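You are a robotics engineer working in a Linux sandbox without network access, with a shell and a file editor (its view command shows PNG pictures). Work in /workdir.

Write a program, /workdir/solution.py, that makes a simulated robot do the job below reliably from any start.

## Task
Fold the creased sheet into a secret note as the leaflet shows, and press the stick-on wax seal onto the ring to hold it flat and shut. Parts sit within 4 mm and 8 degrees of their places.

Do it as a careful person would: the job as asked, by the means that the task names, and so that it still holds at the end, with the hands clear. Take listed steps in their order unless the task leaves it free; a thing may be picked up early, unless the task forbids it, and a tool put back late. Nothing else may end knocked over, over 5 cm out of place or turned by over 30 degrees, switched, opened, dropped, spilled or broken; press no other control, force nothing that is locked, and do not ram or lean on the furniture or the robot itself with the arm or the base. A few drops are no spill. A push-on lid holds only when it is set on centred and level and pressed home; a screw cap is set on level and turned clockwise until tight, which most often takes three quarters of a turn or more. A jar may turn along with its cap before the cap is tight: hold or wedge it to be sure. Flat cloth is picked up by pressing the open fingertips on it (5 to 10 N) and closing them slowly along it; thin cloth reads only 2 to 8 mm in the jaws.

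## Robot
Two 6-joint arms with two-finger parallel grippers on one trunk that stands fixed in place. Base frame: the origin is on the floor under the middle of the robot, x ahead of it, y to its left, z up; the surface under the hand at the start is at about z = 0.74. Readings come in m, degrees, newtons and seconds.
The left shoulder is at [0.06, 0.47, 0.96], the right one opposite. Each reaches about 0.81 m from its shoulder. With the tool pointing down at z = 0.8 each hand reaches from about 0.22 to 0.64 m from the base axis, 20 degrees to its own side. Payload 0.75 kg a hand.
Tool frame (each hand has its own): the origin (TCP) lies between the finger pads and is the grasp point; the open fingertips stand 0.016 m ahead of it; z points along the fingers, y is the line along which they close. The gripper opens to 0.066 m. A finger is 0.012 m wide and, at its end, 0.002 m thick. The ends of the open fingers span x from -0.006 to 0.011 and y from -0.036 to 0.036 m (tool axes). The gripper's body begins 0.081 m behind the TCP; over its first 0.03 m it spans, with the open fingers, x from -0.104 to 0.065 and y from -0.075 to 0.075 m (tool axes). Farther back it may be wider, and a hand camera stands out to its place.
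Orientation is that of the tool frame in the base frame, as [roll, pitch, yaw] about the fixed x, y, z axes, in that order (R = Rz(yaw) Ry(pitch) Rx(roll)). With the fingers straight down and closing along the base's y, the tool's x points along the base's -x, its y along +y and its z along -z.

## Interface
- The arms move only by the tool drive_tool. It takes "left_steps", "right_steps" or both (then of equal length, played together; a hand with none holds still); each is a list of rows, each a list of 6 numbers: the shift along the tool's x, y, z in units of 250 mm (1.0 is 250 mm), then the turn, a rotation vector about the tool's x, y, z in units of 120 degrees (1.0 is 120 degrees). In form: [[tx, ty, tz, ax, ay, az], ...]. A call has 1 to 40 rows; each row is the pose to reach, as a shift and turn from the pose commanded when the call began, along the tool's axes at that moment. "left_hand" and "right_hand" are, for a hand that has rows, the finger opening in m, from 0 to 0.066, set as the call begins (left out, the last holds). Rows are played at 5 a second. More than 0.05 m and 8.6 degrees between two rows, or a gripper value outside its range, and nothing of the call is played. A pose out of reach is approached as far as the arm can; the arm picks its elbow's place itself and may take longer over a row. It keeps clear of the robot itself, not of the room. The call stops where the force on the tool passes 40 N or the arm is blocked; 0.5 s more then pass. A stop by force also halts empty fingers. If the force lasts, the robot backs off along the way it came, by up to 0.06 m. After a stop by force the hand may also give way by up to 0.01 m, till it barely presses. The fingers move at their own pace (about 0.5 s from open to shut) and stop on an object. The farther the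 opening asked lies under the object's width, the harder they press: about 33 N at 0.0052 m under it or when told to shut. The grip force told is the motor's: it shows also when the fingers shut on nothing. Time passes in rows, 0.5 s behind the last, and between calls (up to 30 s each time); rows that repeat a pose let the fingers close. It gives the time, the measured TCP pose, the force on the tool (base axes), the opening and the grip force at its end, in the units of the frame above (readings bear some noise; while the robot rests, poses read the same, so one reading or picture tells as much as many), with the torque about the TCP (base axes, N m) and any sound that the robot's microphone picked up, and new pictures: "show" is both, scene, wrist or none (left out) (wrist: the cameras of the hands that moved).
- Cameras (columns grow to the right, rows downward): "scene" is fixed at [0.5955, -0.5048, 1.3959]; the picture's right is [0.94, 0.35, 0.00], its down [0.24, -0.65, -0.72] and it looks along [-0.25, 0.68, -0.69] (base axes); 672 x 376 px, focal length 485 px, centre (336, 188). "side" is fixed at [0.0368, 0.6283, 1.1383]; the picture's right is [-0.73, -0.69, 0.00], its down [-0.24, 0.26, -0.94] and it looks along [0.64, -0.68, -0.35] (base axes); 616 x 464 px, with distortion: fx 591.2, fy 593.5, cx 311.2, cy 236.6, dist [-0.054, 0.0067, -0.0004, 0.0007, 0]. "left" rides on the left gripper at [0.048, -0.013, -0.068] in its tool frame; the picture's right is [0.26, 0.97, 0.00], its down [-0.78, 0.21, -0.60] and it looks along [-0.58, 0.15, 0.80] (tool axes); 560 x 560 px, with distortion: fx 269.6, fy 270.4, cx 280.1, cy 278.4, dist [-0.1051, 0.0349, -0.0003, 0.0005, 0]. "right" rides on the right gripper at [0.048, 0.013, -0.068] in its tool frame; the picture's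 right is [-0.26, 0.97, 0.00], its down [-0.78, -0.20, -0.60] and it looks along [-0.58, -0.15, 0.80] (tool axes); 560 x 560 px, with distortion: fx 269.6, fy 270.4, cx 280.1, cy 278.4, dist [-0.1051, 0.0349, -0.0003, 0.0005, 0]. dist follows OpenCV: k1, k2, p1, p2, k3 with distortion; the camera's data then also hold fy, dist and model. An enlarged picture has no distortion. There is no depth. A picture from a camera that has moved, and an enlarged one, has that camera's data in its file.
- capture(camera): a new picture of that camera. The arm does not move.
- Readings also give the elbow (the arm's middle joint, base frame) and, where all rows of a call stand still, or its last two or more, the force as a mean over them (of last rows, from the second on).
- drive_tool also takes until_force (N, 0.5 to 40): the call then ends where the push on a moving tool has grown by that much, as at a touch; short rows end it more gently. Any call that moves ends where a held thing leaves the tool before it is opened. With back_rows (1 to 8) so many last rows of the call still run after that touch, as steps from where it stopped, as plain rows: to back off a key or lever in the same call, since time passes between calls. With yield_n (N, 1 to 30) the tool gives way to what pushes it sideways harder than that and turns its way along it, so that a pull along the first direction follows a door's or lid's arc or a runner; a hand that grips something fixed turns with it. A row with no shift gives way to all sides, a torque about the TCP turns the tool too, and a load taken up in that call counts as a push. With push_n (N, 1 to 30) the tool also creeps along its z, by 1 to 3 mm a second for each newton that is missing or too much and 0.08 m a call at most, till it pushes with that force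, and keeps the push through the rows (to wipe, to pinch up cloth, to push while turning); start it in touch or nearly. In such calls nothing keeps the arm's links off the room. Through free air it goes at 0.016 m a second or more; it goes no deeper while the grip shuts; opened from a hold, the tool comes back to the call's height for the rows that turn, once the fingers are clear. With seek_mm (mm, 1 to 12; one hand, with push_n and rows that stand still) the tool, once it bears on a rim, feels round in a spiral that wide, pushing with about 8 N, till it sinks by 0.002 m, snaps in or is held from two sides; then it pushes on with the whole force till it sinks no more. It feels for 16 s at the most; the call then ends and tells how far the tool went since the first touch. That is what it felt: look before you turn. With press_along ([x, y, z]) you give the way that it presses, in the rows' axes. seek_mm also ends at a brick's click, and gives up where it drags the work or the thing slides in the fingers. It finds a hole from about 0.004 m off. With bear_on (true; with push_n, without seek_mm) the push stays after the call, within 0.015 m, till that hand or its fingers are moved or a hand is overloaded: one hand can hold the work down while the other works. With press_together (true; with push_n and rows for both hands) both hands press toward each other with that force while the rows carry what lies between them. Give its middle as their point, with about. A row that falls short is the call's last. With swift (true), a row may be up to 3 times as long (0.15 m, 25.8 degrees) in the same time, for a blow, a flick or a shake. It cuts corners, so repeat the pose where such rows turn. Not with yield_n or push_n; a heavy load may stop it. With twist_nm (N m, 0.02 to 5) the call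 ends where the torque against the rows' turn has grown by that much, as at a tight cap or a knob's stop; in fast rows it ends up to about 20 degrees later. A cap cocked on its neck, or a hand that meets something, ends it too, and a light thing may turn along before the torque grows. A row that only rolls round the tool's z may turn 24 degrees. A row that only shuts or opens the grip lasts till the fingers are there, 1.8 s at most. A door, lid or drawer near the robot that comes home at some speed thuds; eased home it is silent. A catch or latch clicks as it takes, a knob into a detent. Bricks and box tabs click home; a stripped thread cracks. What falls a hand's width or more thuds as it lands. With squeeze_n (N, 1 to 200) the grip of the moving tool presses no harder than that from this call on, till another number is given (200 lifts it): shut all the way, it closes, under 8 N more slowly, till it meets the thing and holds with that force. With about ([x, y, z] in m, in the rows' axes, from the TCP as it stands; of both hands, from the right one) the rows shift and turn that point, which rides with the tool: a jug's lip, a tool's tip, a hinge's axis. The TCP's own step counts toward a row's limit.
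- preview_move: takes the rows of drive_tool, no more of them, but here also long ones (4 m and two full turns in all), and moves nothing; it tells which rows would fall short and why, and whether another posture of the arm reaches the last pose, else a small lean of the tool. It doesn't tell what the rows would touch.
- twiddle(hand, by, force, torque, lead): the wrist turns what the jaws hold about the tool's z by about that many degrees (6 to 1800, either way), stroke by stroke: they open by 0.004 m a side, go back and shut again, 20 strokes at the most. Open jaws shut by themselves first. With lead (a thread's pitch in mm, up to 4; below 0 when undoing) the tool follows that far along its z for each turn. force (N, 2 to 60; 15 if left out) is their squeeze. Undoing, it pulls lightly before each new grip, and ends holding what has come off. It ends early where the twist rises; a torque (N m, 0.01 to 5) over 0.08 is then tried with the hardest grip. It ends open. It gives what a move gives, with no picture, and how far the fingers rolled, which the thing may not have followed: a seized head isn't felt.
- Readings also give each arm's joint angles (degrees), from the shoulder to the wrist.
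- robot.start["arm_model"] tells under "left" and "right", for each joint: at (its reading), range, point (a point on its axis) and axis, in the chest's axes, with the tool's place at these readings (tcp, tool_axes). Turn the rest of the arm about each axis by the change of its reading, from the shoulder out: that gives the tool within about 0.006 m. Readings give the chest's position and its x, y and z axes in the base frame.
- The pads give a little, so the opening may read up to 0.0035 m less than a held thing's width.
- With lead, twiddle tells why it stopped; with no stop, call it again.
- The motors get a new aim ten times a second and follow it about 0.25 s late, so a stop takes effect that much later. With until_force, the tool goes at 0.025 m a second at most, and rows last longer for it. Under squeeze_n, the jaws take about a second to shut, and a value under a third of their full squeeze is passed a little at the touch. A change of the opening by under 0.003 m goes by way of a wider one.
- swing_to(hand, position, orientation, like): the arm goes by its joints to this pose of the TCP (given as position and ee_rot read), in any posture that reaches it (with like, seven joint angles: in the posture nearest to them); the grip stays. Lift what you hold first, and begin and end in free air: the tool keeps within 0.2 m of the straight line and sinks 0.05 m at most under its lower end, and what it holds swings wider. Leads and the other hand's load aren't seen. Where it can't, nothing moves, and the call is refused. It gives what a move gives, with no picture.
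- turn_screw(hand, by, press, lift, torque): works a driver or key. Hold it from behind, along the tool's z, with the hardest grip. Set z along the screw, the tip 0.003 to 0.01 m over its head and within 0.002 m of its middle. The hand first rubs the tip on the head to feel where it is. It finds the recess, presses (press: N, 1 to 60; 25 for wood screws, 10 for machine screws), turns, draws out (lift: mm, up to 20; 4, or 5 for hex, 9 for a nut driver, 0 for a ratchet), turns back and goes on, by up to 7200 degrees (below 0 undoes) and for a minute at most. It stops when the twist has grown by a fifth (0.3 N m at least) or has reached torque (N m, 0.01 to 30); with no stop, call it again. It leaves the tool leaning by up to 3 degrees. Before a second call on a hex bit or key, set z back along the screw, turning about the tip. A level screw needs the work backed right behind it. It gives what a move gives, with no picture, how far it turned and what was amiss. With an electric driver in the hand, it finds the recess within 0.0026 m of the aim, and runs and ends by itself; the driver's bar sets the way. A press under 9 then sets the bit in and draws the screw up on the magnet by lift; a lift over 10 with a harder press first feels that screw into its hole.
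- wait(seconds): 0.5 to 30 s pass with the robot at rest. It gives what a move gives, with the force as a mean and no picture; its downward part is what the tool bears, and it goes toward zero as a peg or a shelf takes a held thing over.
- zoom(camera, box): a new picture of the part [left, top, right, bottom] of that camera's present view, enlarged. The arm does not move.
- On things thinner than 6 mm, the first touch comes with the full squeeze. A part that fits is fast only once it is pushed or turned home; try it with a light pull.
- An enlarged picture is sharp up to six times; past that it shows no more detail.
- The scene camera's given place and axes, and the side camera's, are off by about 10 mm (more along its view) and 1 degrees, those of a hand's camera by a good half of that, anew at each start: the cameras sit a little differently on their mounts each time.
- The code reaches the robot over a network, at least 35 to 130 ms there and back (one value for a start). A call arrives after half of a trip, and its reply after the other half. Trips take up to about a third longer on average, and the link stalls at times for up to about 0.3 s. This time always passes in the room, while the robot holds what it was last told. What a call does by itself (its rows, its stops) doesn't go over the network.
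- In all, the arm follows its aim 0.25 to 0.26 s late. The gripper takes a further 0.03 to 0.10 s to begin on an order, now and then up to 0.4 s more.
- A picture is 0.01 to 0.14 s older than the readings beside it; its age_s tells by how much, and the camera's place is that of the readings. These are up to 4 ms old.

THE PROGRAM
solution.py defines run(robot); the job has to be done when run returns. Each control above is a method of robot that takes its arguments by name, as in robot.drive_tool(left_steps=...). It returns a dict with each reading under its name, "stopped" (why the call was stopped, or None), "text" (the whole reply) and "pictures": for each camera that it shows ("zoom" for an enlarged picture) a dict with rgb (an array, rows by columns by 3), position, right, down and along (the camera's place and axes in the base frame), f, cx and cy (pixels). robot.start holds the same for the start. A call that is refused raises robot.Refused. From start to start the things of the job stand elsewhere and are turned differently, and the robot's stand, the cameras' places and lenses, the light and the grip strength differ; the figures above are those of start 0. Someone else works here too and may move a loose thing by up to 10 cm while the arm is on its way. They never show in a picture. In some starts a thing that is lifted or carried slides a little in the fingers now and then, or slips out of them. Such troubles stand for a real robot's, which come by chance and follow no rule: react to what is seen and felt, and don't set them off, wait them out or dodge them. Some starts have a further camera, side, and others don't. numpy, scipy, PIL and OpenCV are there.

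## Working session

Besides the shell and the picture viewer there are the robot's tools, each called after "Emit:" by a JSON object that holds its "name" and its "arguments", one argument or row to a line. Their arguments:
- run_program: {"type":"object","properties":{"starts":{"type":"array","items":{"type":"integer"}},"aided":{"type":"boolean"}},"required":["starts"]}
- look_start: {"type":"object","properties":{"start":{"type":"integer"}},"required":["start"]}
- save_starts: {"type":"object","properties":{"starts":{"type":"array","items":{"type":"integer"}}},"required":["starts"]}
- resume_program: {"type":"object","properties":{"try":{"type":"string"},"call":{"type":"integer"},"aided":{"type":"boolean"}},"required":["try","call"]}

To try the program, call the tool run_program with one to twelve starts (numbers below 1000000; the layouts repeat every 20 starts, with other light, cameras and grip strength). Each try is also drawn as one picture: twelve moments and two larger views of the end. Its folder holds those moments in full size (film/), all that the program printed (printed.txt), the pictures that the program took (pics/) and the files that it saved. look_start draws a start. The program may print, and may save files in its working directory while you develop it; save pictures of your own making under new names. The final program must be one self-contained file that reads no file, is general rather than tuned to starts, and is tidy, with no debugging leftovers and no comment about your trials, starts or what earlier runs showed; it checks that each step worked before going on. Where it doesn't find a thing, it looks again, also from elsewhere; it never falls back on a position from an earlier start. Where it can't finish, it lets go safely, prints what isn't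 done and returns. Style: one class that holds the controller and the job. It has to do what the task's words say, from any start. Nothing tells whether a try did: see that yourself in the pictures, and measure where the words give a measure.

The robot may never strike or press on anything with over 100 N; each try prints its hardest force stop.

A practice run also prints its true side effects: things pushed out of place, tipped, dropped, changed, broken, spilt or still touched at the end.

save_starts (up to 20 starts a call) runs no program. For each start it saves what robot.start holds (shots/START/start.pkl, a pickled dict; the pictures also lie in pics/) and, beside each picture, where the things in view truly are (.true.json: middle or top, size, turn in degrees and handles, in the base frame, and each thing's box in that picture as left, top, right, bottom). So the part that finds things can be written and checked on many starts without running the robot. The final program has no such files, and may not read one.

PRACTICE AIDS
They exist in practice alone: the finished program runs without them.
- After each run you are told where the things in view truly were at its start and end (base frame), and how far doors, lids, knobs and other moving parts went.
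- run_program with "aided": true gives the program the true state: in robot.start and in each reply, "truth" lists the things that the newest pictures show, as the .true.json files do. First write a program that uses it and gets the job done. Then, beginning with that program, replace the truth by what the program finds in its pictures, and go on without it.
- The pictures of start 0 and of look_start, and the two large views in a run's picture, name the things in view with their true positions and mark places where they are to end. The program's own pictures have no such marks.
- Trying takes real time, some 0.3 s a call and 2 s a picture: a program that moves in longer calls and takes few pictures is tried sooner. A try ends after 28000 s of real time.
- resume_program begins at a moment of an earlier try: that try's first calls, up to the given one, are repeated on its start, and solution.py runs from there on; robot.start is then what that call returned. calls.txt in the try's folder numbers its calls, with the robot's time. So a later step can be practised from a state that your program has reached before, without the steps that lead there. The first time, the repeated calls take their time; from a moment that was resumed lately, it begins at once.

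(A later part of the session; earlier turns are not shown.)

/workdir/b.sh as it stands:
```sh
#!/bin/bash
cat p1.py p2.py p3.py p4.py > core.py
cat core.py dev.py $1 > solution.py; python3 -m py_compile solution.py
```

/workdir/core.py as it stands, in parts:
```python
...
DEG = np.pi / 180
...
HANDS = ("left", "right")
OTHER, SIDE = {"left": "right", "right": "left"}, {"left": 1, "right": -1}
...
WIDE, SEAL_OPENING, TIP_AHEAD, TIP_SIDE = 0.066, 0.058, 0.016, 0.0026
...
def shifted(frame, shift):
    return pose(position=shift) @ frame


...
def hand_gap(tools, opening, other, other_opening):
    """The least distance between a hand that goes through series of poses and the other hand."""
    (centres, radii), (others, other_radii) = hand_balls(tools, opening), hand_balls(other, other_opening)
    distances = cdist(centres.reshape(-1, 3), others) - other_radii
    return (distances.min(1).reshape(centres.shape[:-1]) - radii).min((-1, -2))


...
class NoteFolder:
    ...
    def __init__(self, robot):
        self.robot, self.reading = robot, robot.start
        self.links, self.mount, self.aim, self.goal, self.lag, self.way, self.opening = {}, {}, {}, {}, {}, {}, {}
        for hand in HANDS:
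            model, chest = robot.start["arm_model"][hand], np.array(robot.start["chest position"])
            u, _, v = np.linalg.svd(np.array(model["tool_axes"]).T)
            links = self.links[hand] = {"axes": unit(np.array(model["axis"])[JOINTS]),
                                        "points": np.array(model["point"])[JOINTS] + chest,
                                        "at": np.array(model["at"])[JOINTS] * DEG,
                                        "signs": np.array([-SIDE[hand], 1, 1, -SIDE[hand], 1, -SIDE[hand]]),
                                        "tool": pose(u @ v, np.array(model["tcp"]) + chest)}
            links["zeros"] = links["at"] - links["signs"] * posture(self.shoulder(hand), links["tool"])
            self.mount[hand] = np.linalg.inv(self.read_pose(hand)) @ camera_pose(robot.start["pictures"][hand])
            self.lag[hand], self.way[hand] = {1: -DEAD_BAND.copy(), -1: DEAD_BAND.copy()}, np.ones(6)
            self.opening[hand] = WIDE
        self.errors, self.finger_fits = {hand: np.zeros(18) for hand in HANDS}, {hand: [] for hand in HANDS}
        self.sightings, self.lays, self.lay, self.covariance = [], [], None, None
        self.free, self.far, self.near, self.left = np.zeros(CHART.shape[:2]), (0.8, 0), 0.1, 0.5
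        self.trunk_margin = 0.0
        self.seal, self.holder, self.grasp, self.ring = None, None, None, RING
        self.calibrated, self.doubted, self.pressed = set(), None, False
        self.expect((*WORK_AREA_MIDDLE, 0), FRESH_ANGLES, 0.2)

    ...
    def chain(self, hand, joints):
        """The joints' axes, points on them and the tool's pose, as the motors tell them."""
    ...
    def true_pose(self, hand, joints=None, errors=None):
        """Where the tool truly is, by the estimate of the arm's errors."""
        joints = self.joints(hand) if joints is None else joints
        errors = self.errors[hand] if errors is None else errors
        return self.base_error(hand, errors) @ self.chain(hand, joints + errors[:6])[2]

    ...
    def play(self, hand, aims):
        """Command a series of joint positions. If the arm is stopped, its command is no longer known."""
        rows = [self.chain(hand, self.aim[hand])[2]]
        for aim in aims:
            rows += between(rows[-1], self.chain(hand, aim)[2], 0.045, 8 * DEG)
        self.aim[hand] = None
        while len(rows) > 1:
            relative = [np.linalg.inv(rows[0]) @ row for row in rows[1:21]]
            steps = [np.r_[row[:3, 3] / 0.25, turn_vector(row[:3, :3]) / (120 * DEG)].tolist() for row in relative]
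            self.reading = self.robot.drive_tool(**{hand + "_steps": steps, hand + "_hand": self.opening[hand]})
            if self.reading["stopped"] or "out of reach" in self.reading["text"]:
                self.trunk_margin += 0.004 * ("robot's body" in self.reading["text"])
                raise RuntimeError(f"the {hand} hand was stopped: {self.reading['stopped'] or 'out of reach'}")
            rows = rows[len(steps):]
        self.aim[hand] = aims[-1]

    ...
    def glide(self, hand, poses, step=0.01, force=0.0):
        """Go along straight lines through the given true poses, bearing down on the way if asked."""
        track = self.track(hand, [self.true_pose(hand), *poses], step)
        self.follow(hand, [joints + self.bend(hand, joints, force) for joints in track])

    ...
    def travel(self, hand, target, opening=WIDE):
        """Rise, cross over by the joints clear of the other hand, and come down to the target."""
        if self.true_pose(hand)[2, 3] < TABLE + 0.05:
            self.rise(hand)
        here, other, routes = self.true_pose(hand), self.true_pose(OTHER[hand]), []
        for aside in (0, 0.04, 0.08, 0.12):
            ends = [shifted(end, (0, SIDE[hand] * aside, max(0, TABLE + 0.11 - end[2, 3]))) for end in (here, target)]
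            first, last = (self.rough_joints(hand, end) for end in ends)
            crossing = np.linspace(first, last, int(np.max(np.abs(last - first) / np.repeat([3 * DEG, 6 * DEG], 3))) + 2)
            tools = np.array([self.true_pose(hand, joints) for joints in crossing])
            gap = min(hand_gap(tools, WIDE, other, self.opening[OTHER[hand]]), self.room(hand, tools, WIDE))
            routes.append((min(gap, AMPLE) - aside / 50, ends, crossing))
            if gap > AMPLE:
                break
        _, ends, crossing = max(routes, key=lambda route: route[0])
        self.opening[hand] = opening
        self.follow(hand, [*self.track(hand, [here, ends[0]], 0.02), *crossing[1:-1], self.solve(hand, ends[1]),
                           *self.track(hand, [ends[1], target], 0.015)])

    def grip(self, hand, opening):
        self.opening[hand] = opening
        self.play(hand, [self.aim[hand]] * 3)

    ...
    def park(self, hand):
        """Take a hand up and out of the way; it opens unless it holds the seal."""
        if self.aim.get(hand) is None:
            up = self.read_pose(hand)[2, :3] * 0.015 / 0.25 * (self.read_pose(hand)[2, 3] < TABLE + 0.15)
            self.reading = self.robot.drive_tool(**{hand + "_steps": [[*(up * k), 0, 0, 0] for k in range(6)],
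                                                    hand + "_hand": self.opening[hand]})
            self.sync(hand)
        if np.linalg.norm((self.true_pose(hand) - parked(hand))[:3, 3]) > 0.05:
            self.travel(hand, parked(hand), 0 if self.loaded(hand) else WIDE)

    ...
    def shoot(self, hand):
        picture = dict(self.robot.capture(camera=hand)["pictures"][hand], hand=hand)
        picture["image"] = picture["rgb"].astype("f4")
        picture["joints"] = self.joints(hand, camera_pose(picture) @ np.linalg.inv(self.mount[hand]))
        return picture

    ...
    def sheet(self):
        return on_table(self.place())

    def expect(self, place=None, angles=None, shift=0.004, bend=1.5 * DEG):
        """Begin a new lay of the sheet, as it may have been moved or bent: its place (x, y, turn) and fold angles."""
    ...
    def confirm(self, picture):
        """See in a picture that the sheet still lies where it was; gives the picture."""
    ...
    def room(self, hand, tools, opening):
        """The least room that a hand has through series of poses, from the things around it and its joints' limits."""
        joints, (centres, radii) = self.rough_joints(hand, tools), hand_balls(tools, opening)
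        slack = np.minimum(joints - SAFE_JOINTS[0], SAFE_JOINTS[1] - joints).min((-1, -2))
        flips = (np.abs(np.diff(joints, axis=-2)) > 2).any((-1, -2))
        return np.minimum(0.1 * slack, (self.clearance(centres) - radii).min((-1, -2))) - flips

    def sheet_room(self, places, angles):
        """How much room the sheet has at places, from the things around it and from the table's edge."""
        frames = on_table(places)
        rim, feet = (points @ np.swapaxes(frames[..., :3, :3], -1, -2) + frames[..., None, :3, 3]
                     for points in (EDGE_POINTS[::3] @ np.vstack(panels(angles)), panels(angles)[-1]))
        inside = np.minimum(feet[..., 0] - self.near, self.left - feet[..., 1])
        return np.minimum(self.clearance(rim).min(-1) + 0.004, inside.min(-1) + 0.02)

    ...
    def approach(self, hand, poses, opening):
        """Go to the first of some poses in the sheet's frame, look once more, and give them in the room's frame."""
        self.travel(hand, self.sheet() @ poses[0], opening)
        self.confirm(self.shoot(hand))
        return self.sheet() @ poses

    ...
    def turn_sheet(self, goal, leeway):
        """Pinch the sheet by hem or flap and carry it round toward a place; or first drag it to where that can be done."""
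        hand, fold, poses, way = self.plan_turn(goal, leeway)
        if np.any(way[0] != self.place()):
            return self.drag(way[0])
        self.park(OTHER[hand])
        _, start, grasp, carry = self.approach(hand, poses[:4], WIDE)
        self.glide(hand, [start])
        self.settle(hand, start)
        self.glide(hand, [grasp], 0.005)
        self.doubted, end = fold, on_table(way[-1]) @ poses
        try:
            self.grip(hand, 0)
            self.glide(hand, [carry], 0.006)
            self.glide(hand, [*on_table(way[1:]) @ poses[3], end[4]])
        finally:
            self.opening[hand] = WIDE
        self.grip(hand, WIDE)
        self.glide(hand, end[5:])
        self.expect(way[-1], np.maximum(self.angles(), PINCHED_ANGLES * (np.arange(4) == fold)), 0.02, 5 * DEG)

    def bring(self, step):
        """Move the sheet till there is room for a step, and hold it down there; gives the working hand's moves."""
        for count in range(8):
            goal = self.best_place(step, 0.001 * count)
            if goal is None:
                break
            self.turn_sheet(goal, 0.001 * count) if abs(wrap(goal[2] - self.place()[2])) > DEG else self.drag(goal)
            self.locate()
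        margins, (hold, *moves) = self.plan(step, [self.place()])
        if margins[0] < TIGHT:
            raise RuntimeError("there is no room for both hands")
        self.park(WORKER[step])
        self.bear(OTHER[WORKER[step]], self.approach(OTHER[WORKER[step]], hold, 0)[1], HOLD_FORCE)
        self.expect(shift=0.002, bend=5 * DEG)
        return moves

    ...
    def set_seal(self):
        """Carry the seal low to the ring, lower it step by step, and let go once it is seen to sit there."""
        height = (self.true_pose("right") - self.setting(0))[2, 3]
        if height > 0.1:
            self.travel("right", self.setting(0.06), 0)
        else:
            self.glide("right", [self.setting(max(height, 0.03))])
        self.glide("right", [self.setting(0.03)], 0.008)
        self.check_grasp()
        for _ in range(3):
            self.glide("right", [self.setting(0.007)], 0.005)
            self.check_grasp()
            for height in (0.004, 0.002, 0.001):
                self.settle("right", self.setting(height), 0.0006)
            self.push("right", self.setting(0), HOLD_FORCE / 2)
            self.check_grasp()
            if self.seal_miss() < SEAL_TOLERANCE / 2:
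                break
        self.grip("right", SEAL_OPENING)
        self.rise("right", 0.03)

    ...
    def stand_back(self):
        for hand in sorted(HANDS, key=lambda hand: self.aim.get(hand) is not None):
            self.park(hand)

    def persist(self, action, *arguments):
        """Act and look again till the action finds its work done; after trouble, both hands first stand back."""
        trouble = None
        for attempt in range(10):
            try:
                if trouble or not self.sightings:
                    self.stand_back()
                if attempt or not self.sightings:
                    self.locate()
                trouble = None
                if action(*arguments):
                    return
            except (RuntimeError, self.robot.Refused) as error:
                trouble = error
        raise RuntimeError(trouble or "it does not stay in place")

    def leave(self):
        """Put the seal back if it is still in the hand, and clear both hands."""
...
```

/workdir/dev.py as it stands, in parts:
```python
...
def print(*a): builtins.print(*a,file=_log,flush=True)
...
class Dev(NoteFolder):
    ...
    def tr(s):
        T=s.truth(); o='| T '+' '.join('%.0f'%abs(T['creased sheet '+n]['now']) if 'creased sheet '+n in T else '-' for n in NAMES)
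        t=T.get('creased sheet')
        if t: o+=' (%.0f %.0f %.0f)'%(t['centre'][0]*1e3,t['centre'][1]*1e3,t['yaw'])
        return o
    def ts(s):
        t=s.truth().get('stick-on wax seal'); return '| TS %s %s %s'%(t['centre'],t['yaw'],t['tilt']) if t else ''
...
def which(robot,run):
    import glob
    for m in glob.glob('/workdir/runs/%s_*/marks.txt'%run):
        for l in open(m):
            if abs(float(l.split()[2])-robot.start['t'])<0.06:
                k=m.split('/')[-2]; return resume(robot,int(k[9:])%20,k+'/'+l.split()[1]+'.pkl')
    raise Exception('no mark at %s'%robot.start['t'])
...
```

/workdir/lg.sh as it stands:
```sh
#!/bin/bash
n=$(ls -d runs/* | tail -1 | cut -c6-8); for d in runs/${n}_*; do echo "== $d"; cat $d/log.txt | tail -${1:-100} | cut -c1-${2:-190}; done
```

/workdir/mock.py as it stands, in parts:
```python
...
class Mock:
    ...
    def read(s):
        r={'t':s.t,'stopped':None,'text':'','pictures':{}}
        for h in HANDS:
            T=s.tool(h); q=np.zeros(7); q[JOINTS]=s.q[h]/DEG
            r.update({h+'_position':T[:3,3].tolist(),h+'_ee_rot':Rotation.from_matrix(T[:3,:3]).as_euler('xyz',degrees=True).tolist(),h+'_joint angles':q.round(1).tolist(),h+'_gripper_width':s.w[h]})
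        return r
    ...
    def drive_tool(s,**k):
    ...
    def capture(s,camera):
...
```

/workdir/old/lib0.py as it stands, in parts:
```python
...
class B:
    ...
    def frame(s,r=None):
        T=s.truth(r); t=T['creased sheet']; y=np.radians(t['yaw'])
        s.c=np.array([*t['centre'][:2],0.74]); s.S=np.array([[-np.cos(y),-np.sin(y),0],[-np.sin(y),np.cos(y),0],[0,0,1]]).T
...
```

```bash
cd /workdir && cp core.py old/core_run045.py && python3 - <<'E'
import re
def sub(fn,a,b):
    s=open(fn).read(); assert s.count(a)==1,(fn,a,s.count(a)); open(fn,'w').write(s.replace(a,b))
sub('p2.py','''        """Command a series of joint positions. If the arm is stopped, its command is no longer known."""
        rows = [self.chain(hand, self.aim[hand])[2]]
''','''        """Command a series of joint positions."""
        self.mover, rows = hand, [self.chain(hand, self.aim[hand])[2]]
''')
sub('p2.py','''        self.aim[hand] = None
        while''','''        while''')
sub('p2.py','''        self.trunk_margin = 0.0
''','''        self.trunk_margin, self.mover = 0.0, "left"
''')
sub('p2.py','''        if self.aim.get(hand) is None:
''','''        if hand not in self.aim:
''')
sub('p2.py','''        here, other, routes = self.true_pose(hand), self.true_pose(OTHER[hand]), []
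''','''        here, routes = self.true_pose(hand), []
''')
sub('p2.py','''            tools = np.array([self.true_pose(hand, joints) for joints in crossing])
            gap = min(hand_gap(tools, WIDE, other, self.opening[OTHER[hand]]), self.room(hand, tools, WIDE))
''','''            gap = self.open_room(hand, np.array([self.true_pose(hand, joints) for joints in crossing]))
''')
sub('p4.py','''    def sheet_room(self, places, angles):''','''    def open_room(self, hand, tools):
        """The room of an open hand, with the other hand where it is now."""
        other = OTHER[hand]
        return min(self.room(hand, tools, WIDE), hand_gap(tools, WIDE, self.true_pose(other), self.opening[other]))

    def sheet_room(self, places, angles):''')
sub('p4.py','''        """Go to the first of some poses in the sheet's frame, look once more, and give them in the room's frame."""
        self.travel(hand, self.sheet() @ poses[0], opening)
        self.confirm(self.shoot(hand))
''','''        """Go to the first of some poses in the sheet's frame and look between the fingers; gives them in the room's frame."""
        above = self.sheet() @ poses[0]
        self.travel(hand, above, WIDE if self.open_room(hand, above[None]) > 0 else opening)
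        self.confirm(self.shoot(hand))
        self.grip(hand, opening)
''')
sub('p2.py','''        self.opening[hand] = opening
        self.play(hand, [self.aim[hand]] * 3)
''','''        if opening != self.opening[hand]:
            self.opening[hand] = opening
            self.play(hand, [self.aim[hand]] * 3)
''')
sub('p4.py','''        finally:
            self.opening[hand] = WIDE
        self.grip(hand, WIDE)
''','''        except RuntimeError:
            self.opening[hand] = WIDE
            raise
        self.grip(hand, WIDE)
''')
sub('p4.py','self.expect(shift=0.002, bend=5 * DEG)','self.expect(bend=5 * DEG)')
sub('p4.py','(0.004, 0.002, 0.001)','(0.004, 0.002)')
sub('p4.py','''        for hand in sorted(HANDS, key=lambda hand: self.aim.get(hand) is not None):
''','''        for hand in (self.mover, OTHER[self.mover]):
''')
sub('p4.py','''                trouble = error
''','''                trouble, self.aim = error, {}  # A stop resets the commands of both arms.
''')
E
cat > ex9.py <<'E'
def run(robot):
    try:
        f=which(robot,'045'); f.aim={}; f.mover='right'; f.stand_back()
        f.persist(f.seal_note); f.leave(); print('END',f.tr(),f.ts())
    except Exception: print(traceback.format_exc()[-900:])
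E
./b.sh ex9.py; python3 mock.py 3 2>&1 | tail -5
```

```text
(no output)
```

Emit:
{"name": "resume_program", "arguments": {
  "try": "045_start95",
  "call": 652,
  "aided": true
}}

```text
start 95: the program ran to its end; ended at 1266 s after 0 calls; force stops 1, the hardest at 40 N; side effects: none; picture: runs/048_start95/film.png
truly, at the start (base frame, m): creased sheet middle [0.408, 0.175, 0.74], turned 105.0 degrees; stick-on wax seal middle [0.383, -0.158, 0.787], turned -88.0 degrees; seal holder middle [0.414, -0.157, 0.762], turned -88.0 degrees; creased sheet hem middle [0.338, 0.156, 0.749], turned to 19.9 degrees (shut 180.0, open 0.0); creased sheet front flap middle [0.481, 0.194, 0.75], turned to 17.8 degrees (shut 180.0, open 0.0); creased sheet right corner middle [0.467, 0.312, 0.751], turned to -16.0 degrees (shut -180.0, open 0.0); creased sheet left corner middle [0.527, 0.085, 0.751], turned to -16.0 degrees (shut -180.0, open 0.0); grooved post middle [0.33, -0.365, 0.785], turned -180.0 degrees; leaflet middle [0.662, -0.042, 0.873], turned -86.0 degrees; grooved post middle [0.265, -0.365, 0.785], turned 0.0 degrees; grooved post middle [0.33, -0.43, 0.785], turned -90.0 degrees; post box roof middle [0.46, -0.395, 0.765], turned -90.0 degrees
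truly, at the end (base frame, m): creased sheet middle [0.337, 0.053, 0.74], turned 4.0 degrees; stick-on wax seal middle [0.398, -0.138, 0.787], turned -93.0 degrees; creased sheet hem middle [0.336, 0.072, 0.746], turned to 170.2 degrees (shut 180.0, open 0.0); creased sheet right corner middle [0.434, 0.039, 0.747], turned to -162.3 degrees (shut -180.0, open 0.0); creased sheet front flap middle [0.338, 0.038, 0.742], turned to 176.8 degrees (shut 180.0, open 0.0); grooved post middle [0.33, -0.365, 0.785], turned -180.0 degrees; grooved post middle [0.265, -0.365, 0.785], turned 0.0 degrees; grooved post middle [0.33, -0.43, 0.785], turned -90.0 degrees; grooved post middle [0.265, -0.43, 0.785], turned -90.0 degrees; creased sheet left corner middle [0.242, 0.027, 0.747], turned to -162.3 degrees (shut -180.0, open 0.0); post box roof middle [0.46, -0.395, 0.765], turned -90.0 degrees; seal holder middle [0.414, -0.157, 0.762], turned -89.0 degrees; leaflet middle [0.662, -0.042, 0.873], turned -86.0 degrees; post box base middle [0.385, -0.57, 0.75], turned -90.0 degrees
truly, parts that move: creased sheet hem turns from 180 (shut) to 0 (open) degrees: 19.9 at the start, 19.9 to 180.1 on the way, 170.2 at the end; creased sheet front flap turns from 180 (shut) to 0 (open) degrees: 17.8 at the start, 17.8 to 180.1 on the way, 176.8 at the end; creased sheet right corner turns from -180 (shut) to 0 (open) degrees: -16 at the start, -179.8 to -16 on the way, -162.3 at the end; creased sheet left corner turns from -180 (shut) to 0 (open) degrees: -16 at the start, -179.8 to -16 on the way, -162.3 at the end
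```

```bash
cd /workdir && ./lg.sh 60 200
```

```text
== runs/048_start95
Traceback (most recent call last):
  File "solution.py", line 1464, in run
    f=which(robot,'045'); f.aim={}; f.mover='right'; f.stand_back()
  File "solution.py", line 1455, in which
    raise Exception('no mark at %s'%robot.start['t'])
Exception: no mark at 1265.5
```

```bash
cd /workdir && cat > ex9.py <<'E'
def run(robot):
    try:
        f=which(robot,'045'); f.mover='left'
        real=f.set_seal
        def drop():
            f.set_seal=real
            f.glide('right',[shifted(f.true_pose('right'),(-0.07,-0.02,0.06))]); f.grip('right',WIDE); f.robot.wait(seconds=1); f.reading=f.robot.capture(camera='right') and f.robot.drive_tool(right_steps=[[0]*6],show='both')
            print('dropped',f.ts()); raise RuntimeError('test drop')
        f.set_seal=drop
        f.persist(f.seal_note); f.leave(); print('END',f.tr(),f.ts())
    except Exception: print(traceback.format_exc()[-900:])
E
./b.sh ex9.py; python3 mock.py 3 2>&1 | tail -5; cat mock.py | tail -12
```

```text
        for sh in panels(s.lay[3:]): fill(apply(S,sh),(220,220,220))
        if s.lay[6]>2.5: fill(apply(S,RING+circle*.0255),(120,120,120)); fill(apply(S,RING+circle*.0235),(220,220,220))
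        fill(apply(s.hold,[(-.035,0,0),(.035,0,0),(.035,.068,0),(-.035,.068,0)]),(50,50,50))
        fill(apply(s.seal,circle*.023+UP*.004),(170,30,30)); fill(apply(s.seal,bearing(np.pi/2+np.arange(10)*36*DEG)*np.tile([.0148,.0057],5)[:,None]+UP*.004),(220,170,30))
        p['rgb']=cv2.resize(im,(560,560),interpolation=cv2.INTER_AREA); r=s.read(); r['pictures']={camera:p}; return r
m=Mock(int(sys.argv[1]))
class M(Dev):
    def expect(s,*a,**k):
        Dev.expect(s,*a,**k)
        if inspect.stack()[1].function not in('take_in','__init__'): m.lay=s.lay['now'].copy()
try: f=M(m); f.run(); print('END',m.t,np.linalg.inv(on_table(m.lay[:3]))@m.seal[:,3]*1e3)
except Exception: print(traceback.format_exc()[-900:])
```

Emit:
{"name": "resume_program", "arguments": {
  "try": "045_start99",
  "call": 328,
  "aided": true
}}

```text
start 99: the program ran to its end; ended at 932 s after 143 calls; force stops 0; side effects: none; picture: runs/049_start99/film.png
truly, at the start (base frame, m): creased sheet middle [0.412, 0.103, 0.74], turned 9.0 degrees; stick-on wax seal middle [0.42, -0.076, 0.787], turned -127.0 degrees; seal holder middle [0.445, -0.095, 0.762], turned -127.0 degrees; creased sheet left corner middle [0.311, -0.008, 0.751], turned to -16.0 degrees (shut -180.0, open 0.0); creased sheet front flap middle [0.424, 0.028, 0.75], turned to 17.8 degrees (shut 180.0, open 0.0); creased sheet hem middle [0.4, 0.173, 0.749], turned to 19.9 degrees (shut 180.0, open 0.0); grooved post middle [0.315, -0.315, 0.785], turned 0.0 degrees; grooved post middle [0.38, -0.315, 0.785], turned -180.0 degrees; grooved post middle [0.315, -0.38, 0.785], turned -90.0 degrees; creased sheet right corner middle [0.542, 0.03, 0.751], turned to -16.0 degrees (shut -180.0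, open 0.0); grooved post middle [0.38, -0.38, 0.785], turned -90.0 degrees; post box roof middle [0.51, -0.345, 0.765], turned -90.0 degrees
truly, at the end (base frame, m): creased sheet middle [0.361, 0.039, 0.74], turned 13.0 degrees; stick-on wax seal middle [0.365, 0.022, 0.744], turned 13.0 degrees; grooved post middle [0.315, -0.315, 0.785], turned 0.0 degrees; grooved post middle [0.315, -0.38, 0.785], turned -90.0 degrees; grooved post middle [0.38, -0.315, 0.785], turned -180.0 degrees; grooved post middle [0.38, -0.38, 0.785], turned -90.0 degrees; post box roof middle [0.51, -0.345, 0.765], turned -90.0 degrees; post box base middle [0.435, -0.52, 0.75], turned -90.0 degrees; seal holder middle [0.445, -0.095, 0.762], turned -127.0 degrees; creased sheet hem middle [0.357, 0.057, 0.742], turned to 180.1 degrees (shut 180.0, open 0.0); creased sheet front flap middle [0.365, 0.024, 0.741], turned to 179.9 degrees (shut 180.0, open 0.0); creased sheet right corner middle [0.459, 0.041, 0.741], turned to -180.0 degrees (shut -180.0, open 0.0); creased sheet left corner middle [0.273, -0.003, 0.741], turned to -180.0 degrees (shut -180.0, open 0.0); slotted wall middle [0.328, -0.705, 0.783], turned -90.0 degrees; plywood wall middle [0.366, -0.705, 0.783], turned -90.0 degrees; plywood wall middle [0.404, -0.705, 0.783], turned -90.0 degrees
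truly, parts that move: creased sheet left corner turns from -180 (shut) to 0 (open) degrees: -16 at the start, -180.1 to -16 on the way, -180 at the end; creased sheet front flap turns from 180 (shut) to 0 (open) degrees: 17.8 at the start, 17.1 to 180.1 on the way, 179.9 at the end; creased sheet hem turns from 180 (shut) to 0 (open) degrees: 19.9 at the start, 19.6 to 180.1 on the way, 180.1 at the end; creased sheet right corner turns from -180 (shut) to 0 (open) degrees: -16 at the start, -180.1 to -16 on the way, -180 at the end
```

```bash
cd /workdir && ./lg.sh 60 200
```

```text
== runs/049_start99
resumed E [172. 165. 164. 171.] [369.  87.  10.] | T 177 162 162 170 (365 81 10)
  confirm left 113/0 sur 4 d [-0.2  0.2 -0. ]
t712 drag [362.   18.   10.4] | T 177 162 162 171 (362 16 11)
t715 locate 144/0 E [172. 165. 165. 170.] [365.  22.  12.] | T 177 162 162 171 (362 16 11)
  confirm left 99/2 sur 4 d [-0.8  0.3 -0.1]
t727 bring 4 margin 17.9 | T 180 180 180 180 (362 18 11)
  confirm right 118/10 sur 6 d [ 1.3 -1.3 -0.1]
t733 find_seal [ 424.4  -70.7 -126.3] z785 holder [450.2 -89.6] | TS [0.42, -0.076, 0.787] -127.0 0 
t757 pick_seal [ 424.6  -69.5 -126.4] w 0.0447 | TS [0.422, -0.076, 0.808] -127.0 1 
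dropped | TS [0.352, -0.092, 0.742] -127.0 0
!! t763 seal_note RuntimeError('test drop') | T 180 180 180 180 (365 22 11) []
  views [('140/0', [174.0, 162.0, 162.0, 171.0]), ('110/2', [174.0, 164.0, 164.0, 171.0]), ('120/5', [174.0, 164.0, 163.0, 171.0])]
  new lay, surprise 419 120/5 E [173. 162. 162. 170.] [361.  38.  12.] | T 177 162 162 171 (358 33 12)
t794 locate 120/5 E [172. 164. 164. 171.] [362.  38.  12.] | T 177 162 162 171 (358 33 12)
  confirm left 96/1 sur 5 d [-0.   0.2 -0. ]
t811 bring 4 margin 12.5 | T 180 180 180 180 (359 35 12)
  confirm right 118/9 sur 6 d [-0.2 -2.4 -0.1]
t818 find_seal [ 356.8  -87.8 -126.7] z741 holder [450.4 -88.5] | TS [0.352, -0.092, 0.742] -127.0 0 
t843 pick_seal [ 355.9  -85.6 -126.5] w 0.0447 | TS [0.351, -0.094, 0.76] -128.0 0 
  confirm right 94/7 sur 53 d [-1.4 -3.5 -0.5]
t852 check_grasp miss [-2.  -4.2 29.6] ring [  2.8 -16.1] z 771.1 
  confirm right 79/3 sur 13 d [-0.5 -1.3 -0.1]
t854 check_grasp miss [0.2 2.5 7.9] ring [  2.  -17.1] z 749.4 
  confirm right 50/2 sur 9 d [-0.3 -0.5 -0. ]
t866 check_grasp miss [-0.4  0.5 -0.1] ring [  2.4 -17.1] z 741.4 
t869 set_seal ring [  2.4 -17.1   1.5] grasp [ -0.1   1.8 -89.8] | TS [0.365, 0.024, 0.743] 12.0 2 | T 180 180 180 180 (362 40 12)
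t899 seal_note False miss 0.6 | TS [0.366, 0.022, 0.743] 13.0 2 | T 180 180 180 180 (362 38 13)
  views [('135/0', [179.0, 179.0, 179.0, 180.0]), ('102/0', [179.0, 179.0, 179.0, 180.0]), ('116/0', [179.0, 179.0, 179.0, 180.0])]
  new lay, surprise 93 116/0 E [179. 179. 179. 180.] [364.  44.  14.] | T 180 180 180 180 (361 39 13)
t914 locate 116/0 E [179. 179. 179. 180.] [365.  44.  14.] | T 180 180 180 180 (361 39 13)
  confirm right 141/1 sur 31 d [0.1 0.2 0. ]
t927 seal_note True miss 1.3 | TS [0.365, 0.022, 0.744] 13.0 2 | T 180 180 180 180 (361 39 13)
END | T 180 180 180 180 (361 39 13) | TS [0.365, 0.022, 0.744] 13.0 2
```

```bash
cd /workdir && ./b.sh && grep -c "open_room" core.py
```

```text
3
```

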